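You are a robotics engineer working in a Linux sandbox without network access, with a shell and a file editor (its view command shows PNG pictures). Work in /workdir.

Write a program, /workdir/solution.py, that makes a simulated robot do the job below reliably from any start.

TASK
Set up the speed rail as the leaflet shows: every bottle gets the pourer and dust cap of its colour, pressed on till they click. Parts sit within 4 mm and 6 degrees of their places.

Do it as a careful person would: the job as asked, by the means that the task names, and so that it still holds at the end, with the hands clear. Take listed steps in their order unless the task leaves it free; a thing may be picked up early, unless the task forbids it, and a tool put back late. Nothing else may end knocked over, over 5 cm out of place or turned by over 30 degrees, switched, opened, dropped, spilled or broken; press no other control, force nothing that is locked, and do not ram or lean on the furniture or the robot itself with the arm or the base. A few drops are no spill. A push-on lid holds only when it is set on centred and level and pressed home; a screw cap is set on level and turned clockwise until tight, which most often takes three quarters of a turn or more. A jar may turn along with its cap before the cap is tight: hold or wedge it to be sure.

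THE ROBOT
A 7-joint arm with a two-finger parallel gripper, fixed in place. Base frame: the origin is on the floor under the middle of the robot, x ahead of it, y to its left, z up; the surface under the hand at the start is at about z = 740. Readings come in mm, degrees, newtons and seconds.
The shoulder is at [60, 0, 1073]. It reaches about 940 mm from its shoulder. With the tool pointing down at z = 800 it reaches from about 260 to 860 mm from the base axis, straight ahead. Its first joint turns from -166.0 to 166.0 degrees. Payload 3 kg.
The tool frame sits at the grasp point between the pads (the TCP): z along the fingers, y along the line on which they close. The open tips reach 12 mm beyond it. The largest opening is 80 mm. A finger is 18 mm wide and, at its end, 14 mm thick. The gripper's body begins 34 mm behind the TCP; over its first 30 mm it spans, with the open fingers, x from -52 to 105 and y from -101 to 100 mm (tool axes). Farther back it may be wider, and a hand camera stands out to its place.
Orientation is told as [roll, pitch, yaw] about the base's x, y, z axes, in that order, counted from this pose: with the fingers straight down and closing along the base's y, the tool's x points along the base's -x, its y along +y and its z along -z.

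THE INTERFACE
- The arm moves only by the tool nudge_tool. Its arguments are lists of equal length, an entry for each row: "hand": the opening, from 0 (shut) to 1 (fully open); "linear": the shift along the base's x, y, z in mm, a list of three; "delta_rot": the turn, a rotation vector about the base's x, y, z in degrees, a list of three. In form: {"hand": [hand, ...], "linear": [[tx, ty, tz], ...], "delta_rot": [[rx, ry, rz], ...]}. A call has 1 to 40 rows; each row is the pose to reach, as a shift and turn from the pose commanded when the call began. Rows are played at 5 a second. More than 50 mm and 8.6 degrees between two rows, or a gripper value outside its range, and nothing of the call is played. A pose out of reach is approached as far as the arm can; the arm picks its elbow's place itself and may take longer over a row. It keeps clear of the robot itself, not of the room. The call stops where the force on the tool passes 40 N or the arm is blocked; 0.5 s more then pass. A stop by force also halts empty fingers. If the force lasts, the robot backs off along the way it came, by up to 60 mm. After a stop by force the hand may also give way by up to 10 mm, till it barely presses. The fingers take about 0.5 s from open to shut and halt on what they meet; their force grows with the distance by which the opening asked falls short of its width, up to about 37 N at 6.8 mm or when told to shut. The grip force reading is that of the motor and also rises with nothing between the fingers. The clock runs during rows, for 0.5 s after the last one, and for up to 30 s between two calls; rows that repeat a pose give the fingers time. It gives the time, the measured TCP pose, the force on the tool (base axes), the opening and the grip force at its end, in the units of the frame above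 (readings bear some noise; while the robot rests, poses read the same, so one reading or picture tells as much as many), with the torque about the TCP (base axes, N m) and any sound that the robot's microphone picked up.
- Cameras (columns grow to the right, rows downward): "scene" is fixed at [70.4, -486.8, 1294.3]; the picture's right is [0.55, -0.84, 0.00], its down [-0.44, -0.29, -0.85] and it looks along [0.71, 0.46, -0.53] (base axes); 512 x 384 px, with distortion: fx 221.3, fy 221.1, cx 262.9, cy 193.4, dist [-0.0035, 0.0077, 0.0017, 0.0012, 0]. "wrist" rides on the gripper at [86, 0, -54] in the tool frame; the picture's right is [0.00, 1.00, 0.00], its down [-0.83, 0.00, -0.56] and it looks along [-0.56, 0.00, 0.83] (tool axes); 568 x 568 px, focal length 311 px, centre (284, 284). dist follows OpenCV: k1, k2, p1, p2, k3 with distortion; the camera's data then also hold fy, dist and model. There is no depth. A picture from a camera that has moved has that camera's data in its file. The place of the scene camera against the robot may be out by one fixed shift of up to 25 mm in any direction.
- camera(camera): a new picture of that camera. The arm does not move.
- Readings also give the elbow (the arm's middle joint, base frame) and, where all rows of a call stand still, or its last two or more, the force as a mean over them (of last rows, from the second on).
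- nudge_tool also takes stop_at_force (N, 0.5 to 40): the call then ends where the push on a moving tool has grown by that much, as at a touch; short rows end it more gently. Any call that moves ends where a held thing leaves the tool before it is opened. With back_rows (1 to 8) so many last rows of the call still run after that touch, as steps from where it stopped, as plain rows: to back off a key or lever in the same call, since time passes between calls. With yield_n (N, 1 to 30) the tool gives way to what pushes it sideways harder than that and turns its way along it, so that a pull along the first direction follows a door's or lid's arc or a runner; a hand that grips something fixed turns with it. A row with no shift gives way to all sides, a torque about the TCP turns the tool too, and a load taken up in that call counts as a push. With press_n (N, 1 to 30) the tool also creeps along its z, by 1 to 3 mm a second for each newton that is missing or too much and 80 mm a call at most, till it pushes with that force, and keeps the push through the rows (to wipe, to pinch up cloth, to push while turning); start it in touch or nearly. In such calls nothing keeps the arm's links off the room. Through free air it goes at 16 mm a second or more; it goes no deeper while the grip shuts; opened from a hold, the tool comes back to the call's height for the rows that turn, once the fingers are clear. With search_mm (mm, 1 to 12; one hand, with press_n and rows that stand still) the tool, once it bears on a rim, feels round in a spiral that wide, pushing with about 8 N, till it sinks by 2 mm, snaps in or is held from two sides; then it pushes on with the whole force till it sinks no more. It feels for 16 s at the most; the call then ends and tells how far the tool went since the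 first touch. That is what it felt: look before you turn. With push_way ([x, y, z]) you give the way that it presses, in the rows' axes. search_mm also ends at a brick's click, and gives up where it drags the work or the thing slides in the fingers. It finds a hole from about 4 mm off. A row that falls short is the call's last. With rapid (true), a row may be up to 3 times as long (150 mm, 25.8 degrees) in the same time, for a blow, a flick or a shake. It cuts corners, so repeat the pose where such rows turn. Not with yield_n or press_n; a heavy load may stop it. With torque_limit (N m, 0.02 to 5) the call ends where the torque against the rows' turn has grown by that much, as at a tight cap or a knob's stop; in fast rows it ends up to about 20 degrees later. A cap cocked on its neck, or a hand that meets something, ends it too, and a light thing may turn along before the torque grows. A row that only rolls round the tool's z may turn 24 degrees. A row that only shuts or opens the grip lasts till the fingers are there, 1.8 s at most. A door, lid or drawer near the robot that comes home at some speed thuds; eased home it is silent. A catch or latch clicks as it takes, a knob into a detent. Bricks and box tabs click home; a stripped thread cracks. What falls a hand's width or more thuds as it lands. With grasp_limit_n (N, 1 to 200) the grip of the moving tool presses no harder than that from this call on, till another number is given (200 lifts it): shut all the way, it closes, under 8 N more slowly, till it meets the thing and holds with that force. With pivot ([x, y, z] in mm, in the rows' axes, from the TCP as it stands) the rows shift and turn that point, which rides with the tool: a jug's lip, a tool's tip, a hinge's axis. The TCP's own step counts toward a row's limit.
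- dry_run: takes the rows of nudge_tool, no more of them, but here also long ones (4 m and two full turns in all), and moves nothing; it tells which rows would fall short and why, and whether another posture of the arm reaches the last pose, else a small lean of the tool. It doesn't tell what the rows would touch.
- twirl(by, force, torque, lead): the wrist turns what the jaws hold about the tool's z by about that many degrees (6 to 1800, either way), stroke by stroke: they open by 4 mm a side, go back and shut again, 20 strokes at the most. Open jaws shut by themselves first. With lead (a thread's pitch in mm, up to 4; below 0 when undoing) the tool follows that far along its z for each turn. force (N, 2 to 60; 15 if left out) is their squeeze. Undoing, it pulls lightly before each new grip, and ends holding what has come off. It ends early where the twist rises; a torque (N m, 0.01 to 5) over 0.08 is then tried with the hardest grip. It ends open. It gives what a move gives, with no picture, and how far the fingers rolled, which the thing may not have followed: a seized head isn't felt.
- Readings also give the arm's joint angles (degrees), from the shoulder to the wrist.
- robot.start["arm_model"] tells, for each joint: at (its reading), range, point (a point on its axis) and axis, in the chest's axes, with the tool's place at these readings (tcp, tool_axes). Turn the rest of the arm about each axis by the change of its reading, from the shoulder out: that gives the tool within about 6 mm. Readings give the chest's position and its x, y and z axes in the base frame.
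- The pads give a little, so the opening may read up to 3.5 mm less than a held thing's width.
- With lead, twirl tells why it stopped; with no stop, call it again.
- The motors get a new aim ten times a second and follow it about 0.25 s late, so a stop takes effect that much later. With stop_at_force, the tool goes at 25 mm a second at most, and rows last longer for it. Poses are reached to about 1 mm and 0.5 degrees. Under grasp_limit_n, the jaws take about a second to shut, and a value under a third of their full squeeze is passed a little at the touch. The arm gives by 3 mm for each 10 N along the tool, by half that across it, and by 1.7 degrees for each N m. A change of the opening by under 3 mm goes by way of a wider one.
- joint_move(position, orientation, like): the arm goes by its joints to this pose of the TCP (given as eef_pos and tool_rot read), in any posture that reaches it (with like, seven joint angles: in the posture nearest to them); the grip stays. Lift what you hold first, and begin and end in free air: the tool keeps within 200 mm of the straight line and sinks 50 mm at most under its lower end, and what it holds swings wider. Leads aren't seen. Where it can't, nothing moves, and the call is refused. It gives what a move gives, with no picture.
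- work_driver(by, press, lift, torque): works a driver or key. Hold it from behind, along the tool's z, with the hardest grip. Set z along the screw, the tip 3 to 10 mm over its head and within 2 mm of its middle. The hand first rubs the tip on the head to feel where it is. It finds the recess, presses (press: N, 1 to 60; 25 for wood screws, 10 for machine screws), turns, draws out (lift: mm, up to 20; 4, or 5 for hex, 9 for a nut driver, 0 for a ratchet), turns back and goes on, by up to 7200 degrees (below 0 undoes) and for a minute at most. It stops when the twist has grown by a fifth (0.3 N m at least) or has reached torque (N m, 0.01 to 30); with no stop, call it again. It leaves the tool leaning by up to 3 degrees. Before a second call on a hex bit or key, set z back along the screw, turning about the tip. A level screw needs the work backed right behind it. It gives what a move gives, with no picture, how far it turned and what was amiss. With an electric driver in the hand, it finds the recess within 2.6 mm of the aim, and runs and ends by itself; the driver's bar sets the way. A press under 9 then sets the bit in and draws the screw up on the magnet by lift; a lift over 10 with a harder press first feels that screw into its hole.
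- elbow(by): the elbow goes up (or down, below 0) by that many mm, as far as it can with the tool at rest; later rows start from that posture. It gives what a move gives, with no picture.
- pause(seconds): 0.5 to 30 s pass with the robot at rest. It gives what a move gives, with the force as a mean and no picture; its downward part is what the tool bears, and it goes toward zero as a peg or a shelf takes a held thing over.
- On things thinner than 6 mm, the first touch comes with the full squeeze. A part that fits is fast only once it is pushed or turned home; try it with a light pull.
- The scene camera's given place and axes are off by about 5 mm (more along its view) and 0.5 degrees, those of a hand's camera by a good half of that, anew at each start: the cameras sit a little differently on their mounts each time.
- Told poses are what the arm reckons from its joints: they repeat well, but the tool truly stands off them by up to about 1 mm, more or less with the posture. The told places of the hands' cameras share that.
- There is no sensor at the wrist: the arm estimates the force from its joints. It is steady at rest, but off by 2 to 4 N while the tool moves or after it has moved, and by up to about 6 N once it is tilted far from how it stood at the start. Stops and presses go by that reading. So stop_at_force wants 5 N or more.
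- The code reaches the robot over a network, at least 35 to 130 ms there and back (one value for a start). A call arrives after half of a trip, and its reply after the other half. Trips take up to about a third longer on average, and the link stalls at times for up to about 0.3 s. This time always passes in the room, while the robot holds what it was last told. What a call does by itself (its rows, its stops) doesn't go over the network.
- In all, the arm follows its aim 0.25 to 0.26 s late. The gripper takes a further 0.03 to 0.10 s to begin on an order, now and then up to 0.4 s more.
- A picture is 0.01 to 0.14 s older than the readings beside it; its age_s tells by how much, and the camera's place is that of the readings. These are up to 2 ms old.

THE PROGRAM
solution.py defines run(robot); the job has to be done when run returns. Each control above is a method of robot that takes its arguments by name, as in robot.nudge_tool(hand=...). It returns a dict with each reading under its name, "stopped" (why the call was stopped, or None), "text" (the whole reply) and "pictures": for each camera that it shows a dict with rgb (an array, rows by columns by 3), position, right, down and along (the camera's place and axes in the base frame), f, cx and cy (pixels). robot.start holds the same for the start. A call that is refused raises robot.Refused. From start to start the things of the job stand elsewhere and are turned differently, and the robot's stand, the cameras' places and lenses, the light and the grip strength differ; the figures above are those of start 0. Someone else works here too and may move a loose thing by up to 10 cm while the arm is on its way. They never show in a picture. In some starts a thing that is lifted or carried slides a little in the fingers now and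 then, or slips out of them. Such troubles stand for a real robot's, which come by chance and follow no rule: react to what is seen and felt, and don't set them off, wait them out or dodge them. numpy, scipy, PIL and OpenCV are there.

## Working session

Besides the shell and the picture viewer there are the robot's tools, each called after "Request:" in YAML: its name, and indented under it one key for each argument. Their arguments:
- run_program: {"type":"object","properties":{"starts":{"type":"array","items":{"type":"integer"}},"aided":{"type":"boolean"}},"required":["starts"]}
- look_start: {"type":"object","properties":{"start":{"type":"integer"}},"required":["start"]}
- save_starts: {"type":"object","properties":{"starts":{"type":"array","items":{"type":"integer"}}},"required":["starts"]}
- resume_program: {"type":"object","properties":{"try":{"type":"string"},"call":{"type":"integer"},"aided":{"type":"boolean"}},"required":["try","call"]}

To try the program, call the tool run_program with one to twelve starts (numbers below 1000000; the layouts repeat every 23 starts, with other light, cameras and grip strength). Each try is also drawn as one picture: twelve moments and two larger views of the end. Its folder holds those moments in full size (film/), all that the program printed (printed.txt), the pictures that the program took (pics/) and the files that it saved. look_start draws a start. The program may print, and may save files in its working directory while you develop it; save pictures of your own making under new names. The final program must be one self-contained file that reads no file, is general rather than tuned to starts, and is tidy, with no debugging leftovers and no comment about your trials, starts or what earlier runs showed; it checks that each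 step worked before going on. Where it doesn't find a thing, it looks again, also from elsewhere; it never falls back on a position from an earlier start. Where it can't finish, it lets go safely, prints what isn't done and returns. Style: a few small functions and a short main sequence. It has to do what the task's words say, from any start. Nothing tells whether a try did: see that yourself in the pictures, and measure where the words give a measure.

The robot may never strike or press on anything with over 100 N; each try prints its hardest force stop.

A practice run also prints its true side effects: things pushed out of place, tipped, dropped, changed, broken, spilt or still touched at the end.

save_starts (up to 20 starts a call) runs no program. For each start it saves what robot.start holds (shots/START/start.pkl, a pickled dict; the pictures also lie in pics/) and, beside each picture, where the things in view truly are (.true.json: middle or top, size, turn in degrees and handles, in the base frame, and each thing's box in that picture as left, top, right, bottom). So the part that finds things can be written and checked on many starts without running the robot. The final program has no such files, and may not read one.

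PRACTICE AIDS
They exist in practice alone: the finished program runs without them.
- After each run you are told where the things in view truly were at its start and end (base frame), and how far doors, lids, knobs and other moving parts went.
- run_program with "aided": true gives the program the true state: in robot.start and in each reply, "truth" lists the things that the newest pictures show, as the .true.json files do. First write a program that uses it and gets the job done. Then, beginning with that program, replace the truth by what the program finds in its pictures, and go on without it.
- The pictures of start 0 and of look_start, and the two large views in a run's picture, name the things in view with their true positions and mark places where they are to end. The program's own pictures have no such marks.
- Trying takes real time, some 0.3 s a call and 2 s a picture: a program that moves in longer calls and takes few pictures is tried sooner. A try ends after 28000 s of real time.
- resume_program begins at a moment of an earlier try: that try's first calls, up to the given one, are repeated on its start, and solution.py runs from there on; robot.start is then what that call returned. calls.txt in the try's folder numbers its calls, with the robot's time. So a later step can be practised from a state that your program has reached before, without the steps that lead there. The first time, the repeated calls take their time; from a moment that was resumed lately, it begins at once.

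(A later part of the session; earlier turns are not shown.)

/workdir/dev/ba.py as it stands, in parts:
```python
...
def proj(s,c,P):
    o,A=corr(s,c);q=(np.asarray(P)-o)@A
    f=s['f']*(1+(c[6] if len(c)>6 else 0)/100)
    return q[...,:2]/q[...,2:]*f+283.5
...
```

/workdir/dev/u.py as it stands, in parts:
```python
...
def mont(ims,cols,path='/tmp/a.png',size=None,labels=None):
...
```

```bash
cd /workdir && ls -la . src dev runs && cat src/a_model.py
```

```text
.:
total 64
drwxr-xr-x  8 agent agent  4096 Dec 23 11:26 .
drwxr-xr-x 22 root  root   4096 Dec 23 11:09 ..
drwxr-xr-x  3 agent agent  4096 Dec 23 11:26 dev
drwxr-xr-x  2 agent agent  4096 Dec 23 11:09 pics
drwxr-xr-x 28 agent agent  4096 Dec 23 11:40 runs
drwxr-xr-x 28 agent agent  4096 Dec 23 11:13 shots
-rw-r--r--  1 agent agent 22815 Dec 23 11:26 solution.py
drwxr-xr-x  2 agent agent  4096 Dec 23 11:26 src
drwxr-xr-x  3 agent agent  4096 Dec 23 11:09 start0
-rw-r--r--  1 agent agent   589 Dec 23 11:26 t.py

dev:
total 36
drwxr-xr-x 3 agent agent 4096 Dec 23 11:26 .
drwxr-xr-x 8 agent agent 4096 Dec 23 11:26 ..
drwxr-xr-x 2 agent agent 4096 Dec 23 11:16 __pycache__
-rw-r--r-- 1 agent agent 2523 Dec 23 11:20 ba.py
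-rw-r--r-- 1 agent agent  176 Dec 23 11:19 c1.npy
-rw-r--r-- 1 agent agent 4790 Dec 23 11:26 collect.py
-rw-r--r-- 1 agent agent 1727 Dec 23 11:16 ex.py
-rw-r--r-- 1 agent agent  852 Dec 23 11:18 u.py

runs:
total 112
drwxr-xr-x 28 agent agent 4096 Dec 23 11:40 .
drwxr-xr-x  8 agent agent 4096 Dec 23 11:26 ..
drwxr-xr-x  4 agent agent 4096 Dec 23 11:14 003_start0
drwxr-xr-x  4 agent agent 4096 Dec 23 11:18 004_start1
drwxr-xr-x  4 agent agent 4096 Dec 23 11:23 005_start1
drwxr-xr-x  4 agent agent 4096 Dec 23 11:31 006_start0
drwxr-xr-x  4 agent agent 4096 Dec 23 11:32 006_start12
drwxr-xr-x  4 agent agent 4096 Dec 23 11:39 007_start1
drwxr-xr-x  4 agent agent 4096 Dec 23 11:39 007_start10
drwxr-xr-x  4 agent agent 4096 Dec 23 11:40 007_start11
drwxr-xr-x  4 agent agent 4096 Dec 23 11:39 007_start2
drwxr-xr-x  4 agent agent 4096 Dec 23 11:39 007_start3
drwxr-xr-x  4 agent agent 4096 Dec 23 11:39 007_start4
drwxr-xr-x  4 agent agent 4096 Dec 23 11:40 007_start5
drwxr-xr-x  4 agent agent 4096 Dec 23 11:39 007_start6
drwxr-xr-x  4 agent agent 4096 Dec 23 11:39 007_start7
drwxr-xr-x  4 agent agent 4096 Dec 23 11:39 007_start8
drwxr-xr-x  4 agent agent 4096 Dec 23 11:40 007_start9
drwxr-xr-x  4 agent agent 4096 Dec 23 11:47 008_start13
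drwxr-xr-x  4 agent agent 4096 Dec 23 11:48 008_start14
drwxr-xr-x  4 agent agent 4096 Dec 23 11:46 008_start15
drwxr-xr-x  4 agent agent 4096 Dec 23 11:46 008_start16
drwxr-xr-x  4 agent agent 4096 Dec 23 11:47 008_start17
drwxr-xr-x  4 agent agent 4096 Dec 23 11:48 008_start18
drwxr-xr-x  4 agent agent 4096 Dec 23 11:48 008_start19
drwxr-xr-x  4 agent agent 4096 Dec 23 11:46 008_start20
drwxr-xr-x  4 agent agent 4096 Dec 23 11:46 008_start21
drwxr-xr-x  4 agent agent 4096 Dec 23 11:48 008_start22

src:
total 32
drwxr-xr-x 2 agent agent 4096 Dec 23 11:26 .
drwxr-xr-x 8 agent agent 4096 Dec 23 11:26 ..
-rw-r--r-- 1 agent agent 8204 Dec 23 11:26 a_model.py
-rw-r--r-- 1 agent agent 9821 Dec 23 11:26 b_arm.py
"""Sets up the speed rail as its leaflet shows: bottles (labels to the front), pourers, dust caps, jigger.

Lengths are in mm, angles in degrees, and poses are 4 x 4 matrices. The bench frame lies under the
middle of the rail, with x toward the leaflet, y along the rail to the left and z as in the base frame.
"""
from dataclasses import dataclass, field
from itertools import product

import cv2
import numpy as np
from numpy.linalg import inv, norm
from scipy import ndimage
from scipy.optimize import least_squares
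from scipy.spatial.transform import Rotation

X, Y, UP = np.eye(3)
TOOL_DOWN = np.diag([-1.0, 1.0, -1.0])
TABLE, BOARD, POCKET_FLOOR, BLOCK_TOP, RAIL_TOP = 740.0, 750.0, 756.0, 774.0, 782.0
COLOURS = ("black", "yellow", "white", "red", "green")
POCKET_X = 3.0
POCKET_Y = dict(black=176.0, yellow=104.0, white=32.0, red=-40.0, green=-112.0, steel=-179.0)
BLOCK_HOLES = [(-130.0, 48.0 + 56 * k, BLOCK_TOP) for k in range(5)]

# Boxes in the bench frame, each as its lowest and its highest corner.
BOARD_BOX = ((-166, -379, 700), (122, 379, BOARD))
RAIL_BOX = ((-42, -215, 700), (42, 215, RAIL_TOP))
BLOCK_BOX = ((-149, 24, 700), (-111, 296, BLOCK_TOP))
PEG_BOXES = [((-134, -52 - 56 * k, 700), (-126, -44 - 56 * k, 763)) for k in range(5)]
WALL_BOX = ((380, -2000, 0), (900, 2000, 2500))


class Trouble(Exception):
    """A step did not work out."""


# ---------------------------------------------------------------- geometry

def unit(v):
    return v / np.maximum(norm(v, axis=-1, keepdims=True), 1e-9)


def heading(degrees, rise=0.0):
    """Unit vectors with this compass direction and this rise over the level."""
    a, b = np.broadcast_arrays(np.radians(degrees), np.radians(rise))
    return np.stack([np.cos(a) * np.cos(b), np.sin(a) * np.cos(b), np.sin(b)], -1)


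def bearing(v):
    return np.degrees(np.arctan2(v[..., 1], v[..., 0]))


def between(a, b):
    return np.degrees(np.arccos(np.clip((a * b).sum(-1), -1, 1)))


def wrap(degrees):
    return (degrees + 180) % 360 - 180


def turn(vector):
    """Rotation matrices of rotation vectors."""
    vector = np.array(vector, float)
    return Rotation.from_rotvec(vector.reshape(-1, 3), degrees=True).as_matrix().reshape(vector.shape + (3,))


def turn_vector(matrix):
    return Rotation.from_matrix(matrix).as_rotvec(degrees=True)


def swing(a, b):
    """The shortest rotation vector that takes direction a to direction b."""
    return unit(np.cross(a, b)) * between(a, b)[..., None]


def frame(rotation, place):
    pose = np.zeros(np.broadcast_shapes(np.shape(rotation)[:-2], np.shape(place)[:-1]) + (4, 4))
    pose[..., :3, :3], pose[..., :3, 3], pose[..., 3, 3] = rotation, place, 1
    return pose


def shifted(pose, by):
    return frame(pose[..., :3, :3], pose[..., :3, 3] + by)


def apply(pose, points):
    """Points of a frame in its parent's axes; several poses give one set of points each."""
    place = pose[:3, 3] if pose.ndim == 2 else pose[..., None, :3, 3]
    return np.asarray(points, float) @ np.swapaxes(pose[..., :3, :3], -1, -2) + place


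def grid(*axes):
    return np.stack(np.meshgrid(*axes, indexing="ij"), -1).reshape(-1, len(axes)).astype(float)


def box_distance(points, box):
    low, high = np.array(box, float)
    out = np.abs(points - (low + high) / 2) - (high - low) / 2
    x, y, z = np.moveaxis(out, -1, 0)
    outside = np.sqrt(np.maximum(x, 0) ** 2 + np.maximum(y, 0) ** 2 + np.maximum(z, 0) ** 2)
    return outside + np.minimum(np.maximum(np.maximum(x, y), z), 0)


# ---------------------------------------------------------------- the parts and the bench

class Shape:
    """A solid of revolution: convex pieces, each a finish and a profile of (height, radius)."""

    def __init__(self, name, pieces, rises):
        self.name, self.rises = name, rises
        self.pieces = [(finish, np.array(profile, float)) for finish, profile in pieces]
        self.profile = np.vstack([profile for _, profile in self.pieces])
        self.length, self.radius = self.profile.max(0)
        painted = [profile for finish, profile in self.pieces if finish == "paint"] or [self.profile]
        self.middle = painted[0][[0, -1], 0].mean()
        height, out = np.meshgrid(np.arange(-40, 190, 0.5), np.arange(0, 70, 0.5), indexing="ij")
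        solid = (out <= self.radius_at(height)) & (height >= 0) & (height <= self.length)
        self.field = (ndimage.distance_transform_edt(~solid) - ndimage.distance_transform_edt(solid)) / 2

    def radius_at(self, height):
        return np.interp(height, *self.profile.T)

    def distance(self, points, foot, axis):
        offset = points - foot
        height = offset @ axis
        out = np.sqrt(np.maximum(np.einsum("...i,...i", offset, offset) - height ** 2, 0))
        h, r = np.clip(height, -40, 189), np.minimum(out, 69)
        return self.field[(2 * h + 80.5).astype(int), (2 * r + 0.5).astype(int)] + np.hypot(height - h, out - r)

    def depth(self, axis):
        """How far the lowest point lies under the foot."""
        rise = axis[..., 2:]
        return (self.profile[:, 1] * np.sqrt(np.maximum(1 - rise ** 2, 0)) - self.profile[:, 0] * rise).max(-1)

    def skin(self, foot, axis):
        """Points all over the surface."""
        heights = np.linspace(0, self.length, 10)
        rings = np.vstack([self.profile, np.c_[heights, self.radius_at(heights)]])
        around = heading(np.arange(0, 360, 30)) @ turn(swing(UP, axis)).T
        return (foot + rings[:, None, :1] * axis + rings[:, None, 1:] * around).reshape(-1, 3)


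# The last argument lists by how much the axis rises in each way that the part can lie.
BOTTLE = Shape("bottle", [("glass", [(0, 22), (3, 25), (33, 25)]), ("paint", [(33, 25.4), (85, 25.4)]),
                          ("glass", [(85, 25), (95, 25), (118, 12.5)]), ("glass", [(118, 12.5), (145, 13.2)])], [-1])
POURER = Shape("pourer", [("black", [(0, 5.8), (8, 8.2), (19, 8.8)]), ("paint", [(19, 14.5), (31, 14.5)]),
                          ("steel", [(31, 5.2), (60, 3)])], [21, -8])
CAP = Shape("dust cap", [("paint", [(0, 8.8), (29.5, 8.6), (33.5, 6.2), (35, 3)])], [0])
JIGGER = Shape("jigger", [("steel", [(0, 18), (35, 10)]), ("steel", [(35, 10), (83, 20.5)])], [2])


@dataclass(eq=False)
class Part:
    shape: Shape
    colour: str
    foot: np.ndarray = None
    axis: np.ndarray = None
    done: bool = False

    def __str__(self):
        return f"{self.colour} {self.shape.name}"

    @property
    def middle(self):
        return self.foot + self.shape.middle * self.axis


@dataclass
class World:
    """What is known of the room: the frames of the bench and of the leaflet's foot, and the parts."""
    parts: list = field(default_factory=list)
    bench: np.ndarray = None
    leaflet: np.ndarray = None
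    leaflet_box: tuple = ((0, -330, 0), (60, 330, 320))

    def placed(self, but=()):
        return [part for part in self.parts if part.foot is not None and part not in but]

    def pocket(self, colour):
        return apply(self.bench, (POCKET_X, POCKET_Y[colour], POCKET_FLOOR))

    def ground(self, points):
        """The height of the table or board under these points."""
        flat = apply(inv(self.bench), points) * (1, 1, 0) + (0, 0, TABLE)
        return np.where(box_distance(flat, BOARD_BOX) < 0, BOARD, TABLE)

    def distance(self, points, parts):
        """From each point to the nearest of the fixtures and of these parts."""
        nearest = points[..., 2] - TABLE
        if self.bench is None:
            return nearest - 200
        local = apply(inv(self.bench), points)
        nearest = np.minimum(nearest, box_distance(local, WALL_BOX))
        nearest = np.minimum(nearest, box_distance(apply(inv(self.leaflet), points), self.leaflet_box))
        low = points[..., 2] < RAIL_TOP + 100
        for box in [BOARD_BOX, RAIL_BOX, BLOCK_BOX] + PEG_BOXES:
            nearest[low] = np.minimum(nearest[low], box_distance(local[low], box))
        for part in parts:
            near = (np.abs(points[..., 0] - part.middle[0]) < 150) & (np.abs(points[..., 1] - part.middle[1]) < 150)
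            nearest[near] = np.minimum(nearest[near], part.shape.distance(points[near], part.foot, part.axis))
        return nearest
```

```bash
cd /workdir && cat src/b_arm.py && cat dev/collect.py && cat dev/u.py && cat dev/ba.py
```

```text
# ---------------------------------------------------------------- the arm

CAMERA_MOUNT = frame(turn((0, -34.2, 0)) @ turn((0, 0, 90)), (86.2, 0, -53.8))


def box_balls(low, high, radius):
    """Balls (x, y, z, radius) that line a box from within."""
    low, high = np.add(low, radius), np.subtract(high, radius)
    centres = grid(*[np.linspace(a, b, 2 + int((b - a) / (2.4 * radius))) for a, b in zip(low, high)])
    centres = centres[(np.isclose(centres, low) | np.isclose(centres, high)).any(1)]
    return np.c_[centres, np.full(len(centres), radius)]


PAD_BALLS = box_balls((-9, 0, -6), (9, 15, 12), 3)
FINGER_BALLS = np.vstack([PAD_BALLS, box_balls((-10, 9, -20), (10, 23, -6), 5), box_balls((-11, 9, -36), (11, 27, -18), 5)])
BODY_BALLS = np.vstack([box_balls((-20, -102, -50), (20, 102, -34), 6), box_balls((-24, -105, -125), (24, 105, -46), 14),
                        box_balls((-53, -17, -84), (-22, 17, -43), 5), box_balls((70, -24, -88), (114, 24, -42), 10),
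                        [(50, 0, -82, 16), (0, 0, -130, 48), (0, -75, -138, 28), (0, 75, -138, 28)]])


def hand_balls(opening):
    """The hand in the tool frame; the two pads come first."""
    left = FINGER_BALLS + (0, opening / 2, 0, 0)
    return np.vstack([np.stack([left, left * (1, -1, 1, 1)], 1).reshape(-1, 4), BODY_BALLS])


class Chain:
    """The arm's kinematics, to tell beforehand what it reaches and where its wrist will be."""

    def __init__(self, start):
        model, chest = start["arm_model"], np.array(start["chest position"])
        self.at, self.limits = np.array(model["at"]), np.array(model["range"]).T
        self.points, self.axes = np.array(model["point"]) + chest, unit(np.array(model["axis"]))
        self.tool = frame(read_pose(start)[:3, :3], model["tcp"] + chest)

    def forward(self, angles):
        """The tool's poses, and a point on each joint's axis and that axis."""
        pose, points, axes = frame(np.eye(3), np.zeros((len(angles), 3))), [], []
        for point, axis, change in zip(self.points, self.axes, (angles - self.at).T):
            points.append(pose[:, :3, :3] @ point + pose[:, :3, 3])
            axes.append(pose[:, :3, :3] @ axis)
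            rotation = turn(change[:, None] * axis)
            pose = pose @ frame(rotation, point - rotation @ point)
        return pose @ self.tool, np.stack(points, 1), np.stack(axes, 1)

    def solve(self, poses):
        """Elbow-up joint angles for these poses, and the degrees left to the nearest limit (-1: out of reach)."""
        side = bearing(poses[:, :3, 3] - self.points[0])
        easy = np.tile([0.0, 15, 0, 105, 0, 60, 0], (len(poses), 1))
        centre = self.limits[:, 6].mean()
        easy[:, 0], easy[:, 6] = side, centre + wrap(side - lean_and_yaw(poses)[1] - centre)
        angles, freedom = easy.copy(), np.array([1, 1, 0.3, 1, 1, 1, 1])
        for step in range(24):
            now, points, axes = self.forward(angles)
            error = np.c_[(poses - now)[:, :3, 3] / 5, turn_vector(poses[:, :3, :3] @ now[:, :3, :3].transpose(0, 2, 1))]
            lever = np.cross(axes, now[:, None, :3, 3] - points) * np.radians(1) / 5
            effect = np.concatenate([lever, axes], 2) * freedom[:, None]
            pull = -angles * (0, 0, 1, 0, 0.05, 0, 0) * (step < 18)
            rest = error - np.einsum("njk,nj->nk", effect, pull)
            push = np.linalg.solve(effect.transpose(0, 2, 1) @ effect + 0.003 * np.eye(6), rest[..., None])
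            change = ((effect @ push)[..., 0] + pull) * freedom
            angles += change / np.maximum(np.abs(change).max(1, keepdims=True) / 25, 1)
            angles[:, 3] = np.maximum(angles[:, 3], 32)
        angles[:, 6] = centre + wrap(angles[:, 6] - centre)
        room = np.minimum(np.minimum(angles - self.limits[0], self.limits[1] - angles).min(1), angles[:, 3] - 32)
        return angles, np.where(norm(error, axis=1) < 0.3, room, -1)

    def balls(self, angles):
        """Centres and radii of balls around the wrist and the forearm."""
        tool, points, _ = self.forward(angles)
        elbow, wrist = points[:, 3], points[:, 4]
        centres = [tool[:, :3, 3] - back * tool[:, :3, 2] for back in (180, 240)]
        centres += [wrist + share * (elbow - wrist) for share in (0, 0.25, 0.5)]
        return np.stack(centres, 1), np.array([55, 55, 85, 80, 70])


def read_pose(reply):
    return frame(Rotation.from_euler("xyz", reply["tool_rot"], degrees=True).as_matrix() @ TOOL_DOWN, reply["eef_pos"])


def tool_rotation(lean, yaw):
    return turn(lean) @ turn(np.multiply.outer(yaw, UP)) @ TOOL_DOWN


def lean_and_yaw(pose):
    """The inverse of tool_rotation."""
    lean = swing(-UP, pose[..., :3, 2])
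    return lean, bearing(-(turn(-lean) @ pose[..., :3, :3])[..., 0])


def interpolate(a, b, shoulder, step):
    """Poses after a up to b, on an arc round the shoulder and turning the way that the last joint allows."""
    ends = []
    for pose in (a, b):
        out, (lean, yaw) = pose[:3, 3] - shoulder, lean_and_yaw(pose)
        ends.append(np.r_[bearing(out), norm(out[:2]), out[2], bearing(out) + 45 + wrap(yaw - bearing(out) - 45), lean])
    change = ends[1] - ends[0]
    length = norm([np.radians(change[0]) * max(ends[0][1], ends[1][1]), *change[1:3]])
    count = int(max(length, 5.5 * (abs(change[3]) + norm(change[4:]))) / step) + 1
    way = ends[0] + np.linspace(0, 1, count + 1)[1:, None] * change
    return frame(tool_rotation(way[:, 4:], way[:, 3]), shoulder + heading(way[:, 0]) * way[:, 1:2] + UP * way[:, 2:3])


def line(a, b, step):
    """Poses after a up to b on a straight line."""
    shift, rotation = (b - a)[:3, 3], turn_vector(b[:3, :3] @ a[:3, :3].T)
    share = np.linspace(0, 1, 2 + int(max(norm(shift), 5.5 * norm(rotation)) / step))[1:, None]
    return frame(turn(share * rotation) @ a[:3, :3], a[:3, 3] + share * shift)


class Arm:
    """Moves the tool clear of all that the world holds, and keeps the commanded pose."""

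    def __init__(self, robot, world):
        self.robot, self.world, self.reply = robot, world, robot.start
        self.chain, self.pose, self.opening = Chain(robot.start), read_pose(robot.start), 80.0
        self.held = None  # the part in the fingers, with its place in the tool frame
        self.heard = ""

    def play(self, poses, settle=0, **options):
        """Runs through the poses; returns why the robot stopped early, if it did."""
        poses = np.array(list(poses) + [poses[-1]] * settle)
        for rows in np.array_split(poses, (len(poses) + 39) // 40):
            self.reply = self.robot.nudge_tool(**self.rows(rows), **options)
            self.heard += f" {self.reply.get('heard', '')}"
            short = self.reply["stopped"] or ("out of reach" if "out of reach" in self.reply["text"] else None)
            self.pose = read_pose(self.reply) if short else rows[-1]
            if short:
                return short
        return None

    def rows(self, poses):
        return dict(hand=[self.opening / 80] * len(poses), linear=(poses - self.pose)[:, :3, 3].tolist(),
                    delta_rot=turn_vector(poses[:, :3, :3] @ self.pose[:3, :3].T).tolist())

    def grip(self, opening):
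        self.opening = float(opening)
        self.play([self.pose], settle=2)
        return self.reply["grip_width"]

    def clearance(self, poses):
        """The room left round the hand, its load and the wrist at each pose; -99 where it is out of reach."""
        balls = hand_balls(self.reply["grip_width"])
        if self.held:
            skin = self.held.shape.skin(self.held.foot, self.held.axis)
            balls = np.vstack([balls, np.c_[skin, np.zeros(len(skin))]])
        parts = self.world.placed()
        hand = (self.world.distance(apply(poses, balls[:, :3]), parts) - balls[:, 3]).min(1)
        return np.minimum(hand, self.wrist_clearance(poses, parts)[0])

    def wrist_clearance(self, poses, parts):
        angles, room = self.chain.solve(poses)
        centres, radii = self.chain.balls(angles)
        return np.where(room > 1, (self.world.distance(centres, parts) - radii).min(1), -99), room

    def routes(self, goal):
        """Lists of waypoints to the goal, the lowest first."""
        def drawn_in(pose, height, reach, upright):
            out = (pose[:3, 3] - self.chain.points[0]) * (1, 1, 0)
            lean, yaw = lean_and_yaw(pose)
            place = pose[:3, 3] + unit(out) * (np.clip(norm(out), 380, reach) - norm(out))
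            return frame(tool_rotation(lean * (not upright), yaw), (*place[:2], max(height, place[2])))

        yield [goal]
        lowest = min(self.pose[2, 3], goal[2, 3], 1000)
        for reach, upright in ((999, False), (640, False), (520, True)):
            for height in np.arange(lowest + 30, 1150, 40):
                yield [drawn_in(pose, height, reach, upright) for pose in (self.pose, goal)] + [goal]

    def travel(self, goal):
        """Goes through free air to the goal."""
        ends = np.array([self.pose, goal])
        at_ends = np.clip(self.clearance(ends), -5, 25) - 2
        for route in self.routes(goal):
            legs = zip([self.pose] + route, route)
            poses = np.vstack([interpolate(a, b, self.chain.points[0], 20 if self.held else 36) for a, b in legs])
            from_ends = norm(poses[:, None, :3, 3] - ends[:, :3, 3], axis=2)
            if (self.clearance(poses) >= np.minimum((at_ends + from_ends / 6).min(1), 25)).all() and self.reaches(poses):
                stop = self.play(poses, settle=2)
                if stop:
                    raise Trouble(stop)
                return
        raise Trouble("no free way for the arm")

    def reaches(self, poses):
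        some = poses[::-1][::(len(poses) + 39) // 40][::-1]
        return "would fall short" not in self.robot.dry_run(**self.rows(some))["text"]
import pickle, time
def proj(pic,P):
    q=(P-pic['position'])@np.c_[pic['right'],pic['down'],pic['along']]
    return q[...,:2]/q[...,2:]*pic['f']+283.5
def rough_rail(pic):
    h,s,v=np.moveaxis(cv2.cvtColor(pic['rgb'],cv2.COLOR_RGB2HSV).astype(int),2,0)
    M=dict(red=((h<8)|(h>170))&(s>110)&(v>60),green=(h>38)&(h<80)&(s>90)&(v>30),grey=(s<75)&(v<215))
    def blobs(m):
        n,_,st,c=cv2.connectedComponentsWithStats(m.astype(np.uint8));c=c[1:][st[1:,4]>20]
        d=np.c_[(c-283.5)/pic['f'],np.ones(len(c))]@np.array([pic['right'],pic['down'],pic['along']])
        return pic['position']+d*((RAIL_TOP-pic['position'][2])/d[:,2:])
    best=(0,None)
    for r,g in product(blobs(M['red']),blobs(M['green'])):
        if 60<norm(r-g)<85:
          for da in (-4,-2,0,2,4):
            y=turn((0,0,da))@unit(r-g);x=np.cross(y,UP);B=frame(np.c_[x,y,UP],((r+g)/2+77*y+34*x)*(1,1,0))
            uv=proj(pic,apply(B,np.r_[grid([37],np.arange(-205,210,15),[782]),grid([-37,-20,0,20],[-208,-148,-76,-4,68,140,209],[782])])).round().astype(int)
            ok=((uv>=0)&(uv<568)).all(1);sc=M['grey'][uv[ok,1],uv[ok,0]].sum()/len(uv)-abs(da)*.002
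            if sc>best[0]:best=(sc,B)
    return best
def cands(arm,t,dists,aim=8):
    side=bearing(t-arm.chain.points[0])
    g=grid(dists,[-70,-35,0,35,70,110],[-25,-10,5,20,35],[-25,0,25])
    R=turn((side+g[:,1:2])*UP)@turn(g[:,3:4]*X)@turn(g[:,2:3]*Y)@TOOL_DOWN
    d=R@turn((0,-aim,0))@CAMERA_MOUNT[:3,2]
    P=frame(R,t-g[:,:1]*d-R@CAMERA_MOUNT[:3,3])
    ok=arm.chain.solve(P)[1]>12;P,d,g=P[ok],d[ok],g[ok]
    ok=arm.clearance(P)>25
    return P[ok],d[ok],g[ok]
def run(robot):
    w=World();arm=Arm(robot,w);shots=[];log=open('log.txt','w')
    def snap(tag,c='wrist'):
        r=robot.camera(camera=c);shots.append(dict(r['pictures'][c],tag=tag,cam=c,pose=arm.pose,read={k:v for k,v in arm.reply.items() if k not in('truth','pictures')},truth=r['truth']))
        print(tag,np.round(arm.chain.solve(arm.pose[None])[0][0]),np.round(arm.reply['joint angles']),round(time.process_time()),file=log,flush=True)
        return shots[-1]
    side=bearing(arm.pose[:3,3]-arm.chain.points[0])
    home=lambda a:frame(turn(a*UP)@turn(5*Y)@TOOL_DOWN,arm.chain.points[0]*(1,1,0)+heading(a)*430+UP*1130)
    arm.play(line(arm.pose,shifted(arm.pose,UP*(1130-arm.pose[2,3])),40))
    H=home(15)
    r=robot.joint_move(position=H[:3,3].tolist(),orientation=Rotation.from_matrix(H[:3,:3]@TOOL_DOWN).as_euler('xyz',True).tolist(),like=arm.chain.solve(H[None])[0][0].tolist())
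    print(r['text'],H[:3,3],robot.dry_run(hand=[1],linear=[[0,0,5]],delta_rot=[[0,0,0]])['text'],file=log);arm.reply=r;arm.pose=H
    T={t['name']:t for t in snap('scene','scene')['truth']+robot.start['truth']}
    best=(0,None)
    for a in (15,45,-15):
        arm.travel(home(a));best=max(best,rough_rail(snap('over')),key=lambda b:b[0])
    w.bench=best[1];w.leaflet=w.bench@frame(turn(30*Y),(140,0,740));print(best,file=log)
    for n,t in T.items():
        sh=[s for s in (BOTTLE,POURER,CAP,JIGGER) if s.name in n][0];c=np.array(t['centre'])
        for ax in ([UP] if t['tilt']<10 else heading(np.arange(0,360,45),90-t['tilt'])):
            w.parts.append(Part(sh,n,c-ax*sh.length/2,ax))
    rng=np.random.default_rng(0)
    def look(t,dists,n,tag,seen,skip=''):
        P,d,g=cands(arm,t,dists)
        if not len(P): print('no view',tag);return
        los=w.distance(t-d[:,None]*np.arange(30,200,8)[:,None],[p for p in w.parts if p.colour!=skip]).min(1)
        base=np.minimum(los,15)*3*bool(skip)-g[:,0]/8-between(d,-UP)*.4-abs(g[:,1])*.05-abs(g[:,3])*.1
        for k in range(n):
            sc=base+np.minimum(np.min([between(d,s) for s in seen],0),45) if seen else base
            for i in np.argsort(-sc)[:4]:
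                try: arm.travel(P[i])
                except Trouble as e: print(tag,e,file=log);continue
                snap(tag);seen.append(d[i]);break
    byaw=bearing(w.bench[:3,0])
    for yaw,pitch,roll in [(0,-10,0),(70,20,0),(0,10,25),(-70,20,0),(0,10,-25),(0,35,0)]:
        R=turn((byaw+yaw)*UP)@turn(roll*X)@turn(pitch*Y)@TOOL_DOWN;d=R@turn((0,-8,0))@CAMERA_MOUNT[:3,2]
        try: arm.travel(frame(R,apply(w.bench,(-70,50,780))-350*d-R@CAMERA_MOUNT[:3,3]));snap('cal')
        except Trouble as e: print('cal',yaw,pitch,roll,e)
    for u,v in [(-170,-380),(120,-380),(120,-130),(-170,-130),(-170,130),(120,130),(120,380),(-170,380)]:
        look(apply(w.bench,(u,v,760)),[330,380,430],2,'survey',[])
    for n,t in sorted(T.items(),key=lambda i:-bearing(np.array(i[1]['centre']))):
        look(np.array(t['centre']),[170,210,260,320] if 'bottle' not in n else [210,260,320],3,n,[],n)
    for s in shots: s['rgb']=cv2.imencode('.png',s['rgb'])[1]
    pickle.dump(dict(shots=shots,bench=w.bench,truth=T),open('shots.pkl','wb'))
import pickle,json,glob,numpy as np,cv2,sys
from PIL import Image
from scipy.spatial.transform import Rotation as Rot
np.set_printoptions(precision=2,suppress=True,linewidth=200)
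def mont(ims,cols,path='/tmp/a.png',size=None,labels=None):
    ims=[np.ascontiguousarray(i) for i in ims]
    if size: ims=[cv2.resize(i,size,interpolation=cv2.INTER_AREA if size[0]<i.shape[1] else cv2.INTER_CUBIC) for i in ims]
    h=max(i.shape[0] for i in ims);w=max(i.shape[1] for i in ims);rows=-(-len(ims)//cols)
    o=np.zeros((rows*h,cols*w,3),np.uint8)
    for k,i in enumerate(ims):
        if i.ndim==2:i=np.dstack([i]*3)
        i=np.clip(i,0,255).astype(np.uint8).copy()
        cv2.putText(i,str(labels[k] if labels else k),(3,14),0,.5,(255,0,255),1)
        o[k//cols*h:k//cols*h+i.shape[0],k%cols*w:k%cols*w+i.shape[1]]=i
    Image.fromarray(o).save(path)
from u import *
from scipy.optimize import least_squares
def axes(s): return np.c_[s['right'],s['down'],s['along']]
def corr(s,c):
    A=Rot.from_matrix(axes(s)).as_matrix()
    return s['position']+A@c[:3], A@Rot.from_rotvec(c[3:6],degrees=True).as_matrix()
def proj(s,c,P):
    o,A=corr(s,c);q=(np.asarray(P)-o)@A
    f=s['f']*(1+(c[6] if len(c)>6 else 0)/100)
    return q[...,:2]/q[...,2:]*f+283.5
def rays(s,c,uv):
    o,A=corr(s,c);f=s['f']*(1+(c[6] if len(c)>6 else 0)/100)
    d=np.c_[(np.atleast_2d(uv)-283.5)/f,np.ones(len(np.atleast_2d(uv)))]@A.T
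    return o,d/np.linalg.norm(d,axis=1,keepdims=True)
def ortho(s,c,o,ex,ey,nx,ny,res):
    P=np.array(o,float)+np.arange(nx)[None,:,None]*res*np.array(ex,float)+np.arange(ny)[:,None,None]*res*np.array(ey,float)
    uv=proj(s,c,P).astype(np.float32)
    return cv2.remap(s['rgb'],uv[...,0],uv[...,1],cv2.INTER_CUBIC)
def tri(obs,c):
    A=np.zeros((3,3));b=np.zeros(3)
    for s,uv in obs:
        o,d=rays(s,c,np.array(uv,float));M=np.eye(3)-np.outer(d[0],d[0]);A+=M;b+=M@o
    return np.linalg.solve(A,b)
def calib(S,n=6):
    sift=cv2.SIFT_create(contrastThreshold=.015,enable_precise_upscale=True)
    m=np.full((568,568),255,np.uint8);m[350:,:190]=0;m[350:,380:]=0;m[495:]=0
    F=[sift.detectAndCompute(cv2.cvtColor(s['rgb'],cv2.COLOR_RGB2GRAY),m) for s in S]
    M=[]
    for i in range(len(S)):
        for j in range(i):
            mm=[a for a,b in cv2.BFMatcher().knnMatch(F[i][1],F[j][1],k=2) if a.distance<.7*b.distance]
            if len(mm)>10: M.append((i,j,np.array([F[i][0][a.queryIdx].pt for a in mm]),np.array([F[j][0][a.trainIdx].pt for a in mm])))
    def res(c):
        r=[]
        for i,j,a,b in M:
            o1,d1=rays(S[i],c,a);o2,d2=rays(S[j],c,b);t=o2-o1
            n1=np.cross(t,d1);n2=np.cross(t,d2)
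            r.append(311*(n1*d2).sum(1)/np.sqrt((n1**2).sum(1)+(n2**2).sum(1)))
        return np.concatenate(r)
    c=np.zeros(n)
    for fs in (3,1,.3): c=least_squares(res,c,loss='cauchy',f_scale=fs).x
    r=res(c);print(len(r),np.median(abs(r)),c)
    return c
def grid(im,x0,y0,res,step=20):
    im=im.copy()
    for y in range(int(np.ceil(y0/step))*step,int(y0+im.shape[1]*res),step):
        u=int(round((y-y0)/res));im[::4,min(u,im.shape[1]-1)]=(0,255,255);cv2.putText(im,str(y),(u+1,10),0,.33,(0,0,255),1)
    for x in range(int(np.ceil(x0/step))*step,int(x0+im.shape[0]*res),step):
        u=int(round((x-x0)/res));im[min(u,im.shape[0]-1),::4]=(0,255,255);cv2.putText(im,str(x),(0,u-1),0,.33,(0,0,255),1)
    return im
```

View /workdir/start0/pics/000_scene.png

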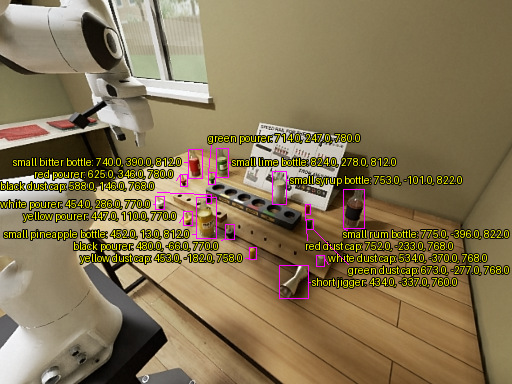

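```bash
cd /workdir && cat > dev/d.py <<'EOF'
import sys; sys.path.insert(0,'/workdir/dev')
from u import *
import os
def rundir(s): return sorted(glob.glob(f'/workdir/runs/00[678]_start{s}'))[-1]
def load(s):
    D=pickle.load(open(rundir(s)+'/shots.pkl','rb'))
    for x in D['shots']: x['rgb']=cv2.imdecode(x['rgb'],1)
    return D
EOF
cd dev && python -c "
from d import *
for s in range(23):
    D=load(s); from collections import Counter
    c=Counter(x['tag'] for x in D['shots']); B=D['bench']
    print(s,len(D['shots']),c['cal'],c['survey'],len(D['truth']),B[:2,3],round(np.degrees(np.arctan2(B[1,0],B[0,0])),1))
D=load(3)
print(D['shots'][5].keys()); print(D['shots'][5]['truth'][:2])
mont([x['rgb'] for x in D['shots'] if x['tag'] in('over','cal')],3,size=(500,500))
"
```

```text
0 74 6 16 16 [656.52 -18.37] -0.4
1 74 6 16 16 [662.16 -22.23] 0.0
2 74 6 16 16 [659.27  79.53] 0.0
3 74 6 16 16 [659.29 -17.58] -0.2
4 74 6 16 16 [ 654.3 -217.3] 0.1
5 74 6 16 16 [660.85  80.94] -0.1
6 74 6 16 16 [555.2  449.97] 44.8
7 74 6 16 16 [ 658.69 -167.41] 0.1
8 74 6 16 16 [658.15  79.03] -0.0
9 74 6 16 16 [622.64 382.46] 44.9
10 74 6 16 16 [585.92 415.69] 44.6
11 74 6 16 16 [ 660.85 -114.84] -0.4
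12 74 6 16 16 [589.25 490.98] 44.9
13 74 6 16 16 [659.2  -17.03] 0.2
14 74 6 16 16 [663.69 183.6 ] -0.1
15 74 6 16 16 [660.74 -19.75] 0.2
16 74 6 16 16 [655.5  418.81] 44.9
17 74 6 16 16 [709.05 -17.58] -0.1
18 74 6 16 16 [553.16 454.4 ] 44.7
19 74 6 16 16 [515.16 487.13] 45.2
20 74 6 16 16 [ 664.26 -118.51] -0.1
21 74 6 16 16 [661.7  -18.26] 0.0
22 74 6 16 16 [ 661.12 -116.88] -0.1
dict_keys(['position', 'right', 'down', 'along', 'f', 'cx', 'cy', 'age_s', 'rgb', 'tag', 'cam', 'pose', 'read', 'truth'])
[{'name': 'small rum bottle', 'centre': [878.0, -322.0, 765.0], 'size': [51.0, 51.0, 145.0], 'yaw': -83.0, 'tilt': 91, 'foot_top_z': [735.0, 795.0]}, {'name': 'small pineapple bottle', 'centre': [451.0, 57.0, 812.0], 'size': [51.0, 51.0, 145.0], 'yaw': -155.0, 'tilt': 0, 'foot_top_z': [740.0, 885.0]}]
```

View /tmp/a.png

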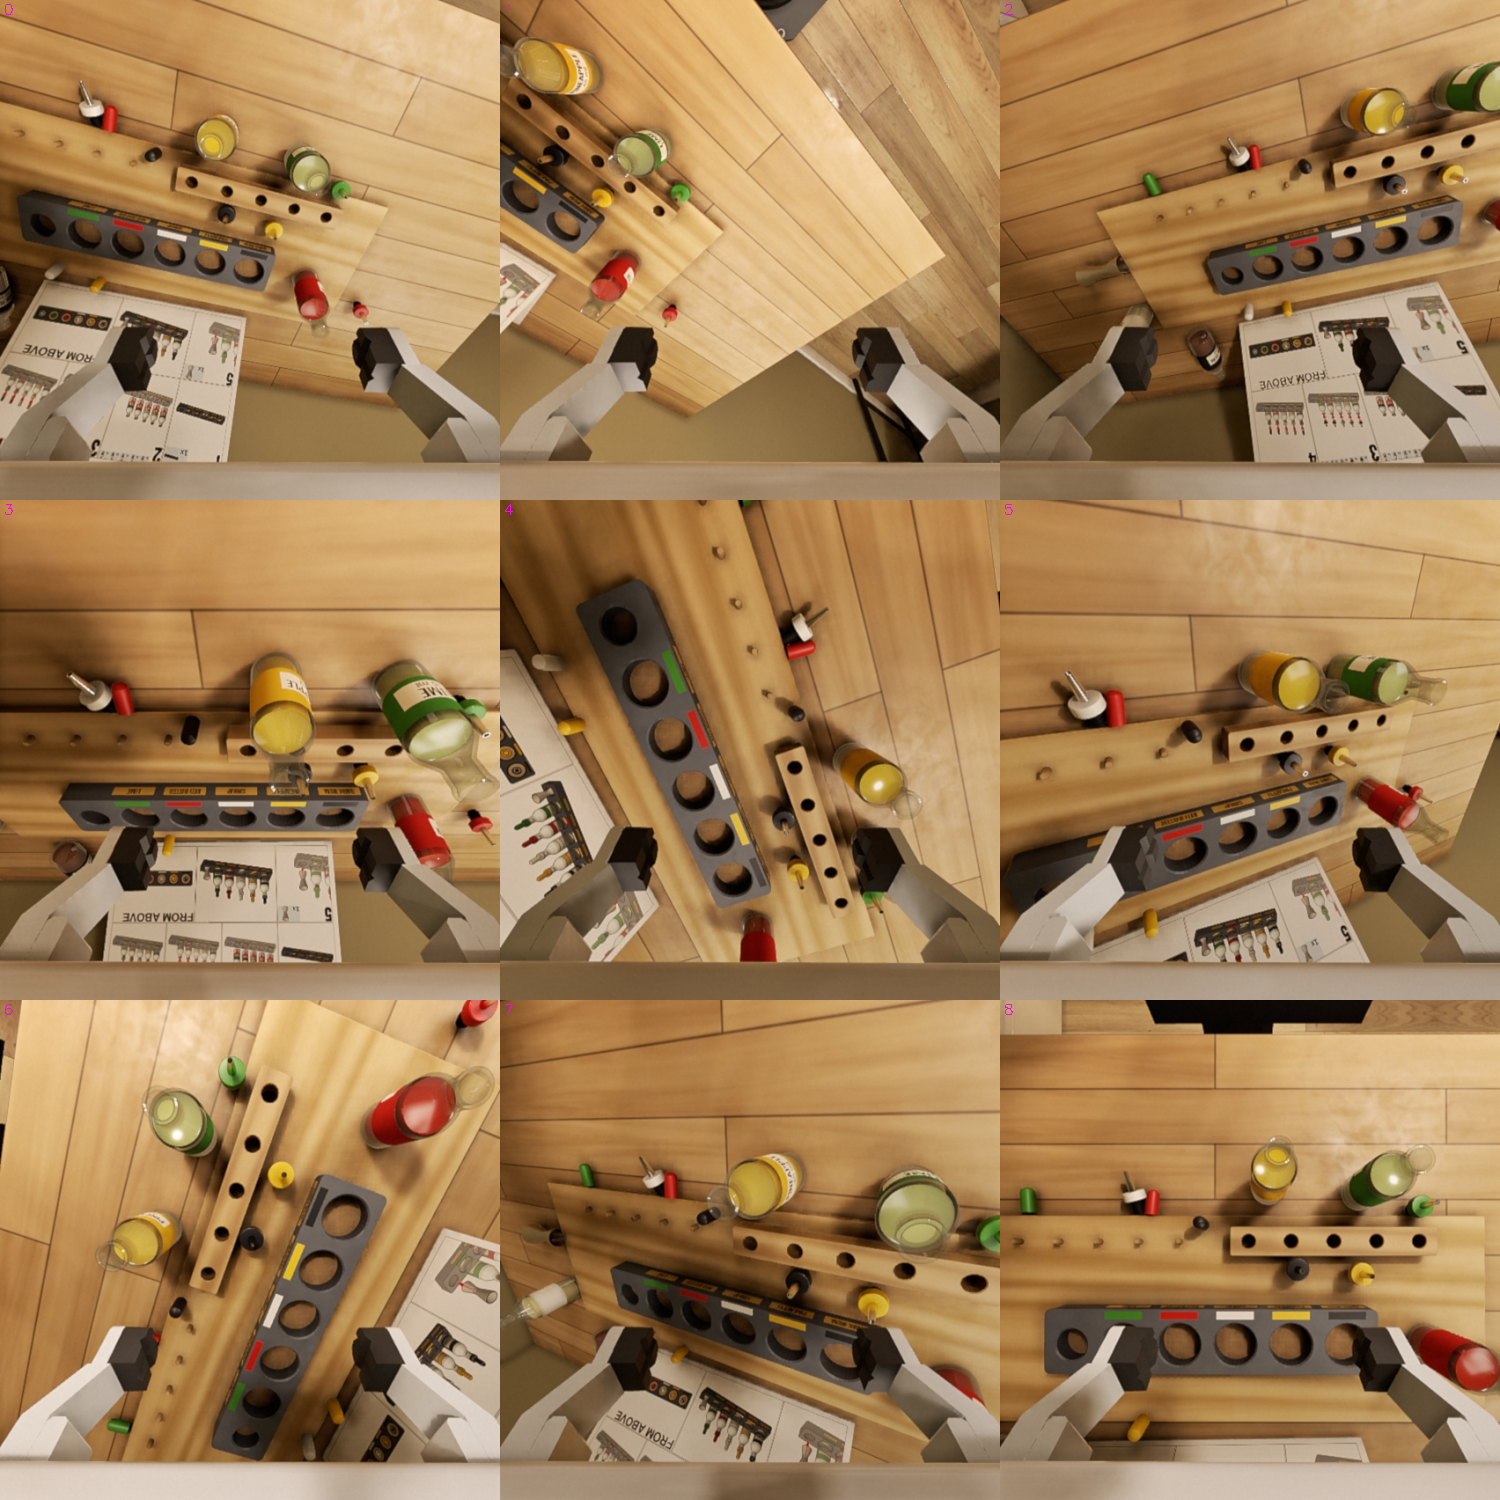

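```bash
cd /workdir/dev && python -c "
from d import *
from ba import proj
ims=[];lab=[]
for s in range(23):
    D=load(s)
    if s==0: x=D['shots'][5];print([x[k] for k in('position','right','f','cx','cy','age_s')], repr(x['right'][0]),repr(x['position'][0]))
    k=0
    for x in D['shots']:
        if x['tag']=='survey' and k<3:
            t=[t for t in x['truth'] if t['name']=='short jigger']
            if not t: continue
            uv=proj(x,np.zeros(6),np.array(t[0]['centre'])).astype(int)
            if 50<uv[0]<518 and 50<uv[1]<330:
                ims.append(x['rgb'][uv[1]-50:uv[1]+50,uv[0]-50:uv[0]+50]);lab.append(s);k+=1
mont(ims,10,size=(150,150),labels=lab)
"
```

```text
[array([ 540. ,  -91.2, 1103.5]), array([-0.94,  0.35,  0.  ]), 310.9, 284.0, 284.0, 0.112] np.float64(-0.9366) np.float64(540.0)
```

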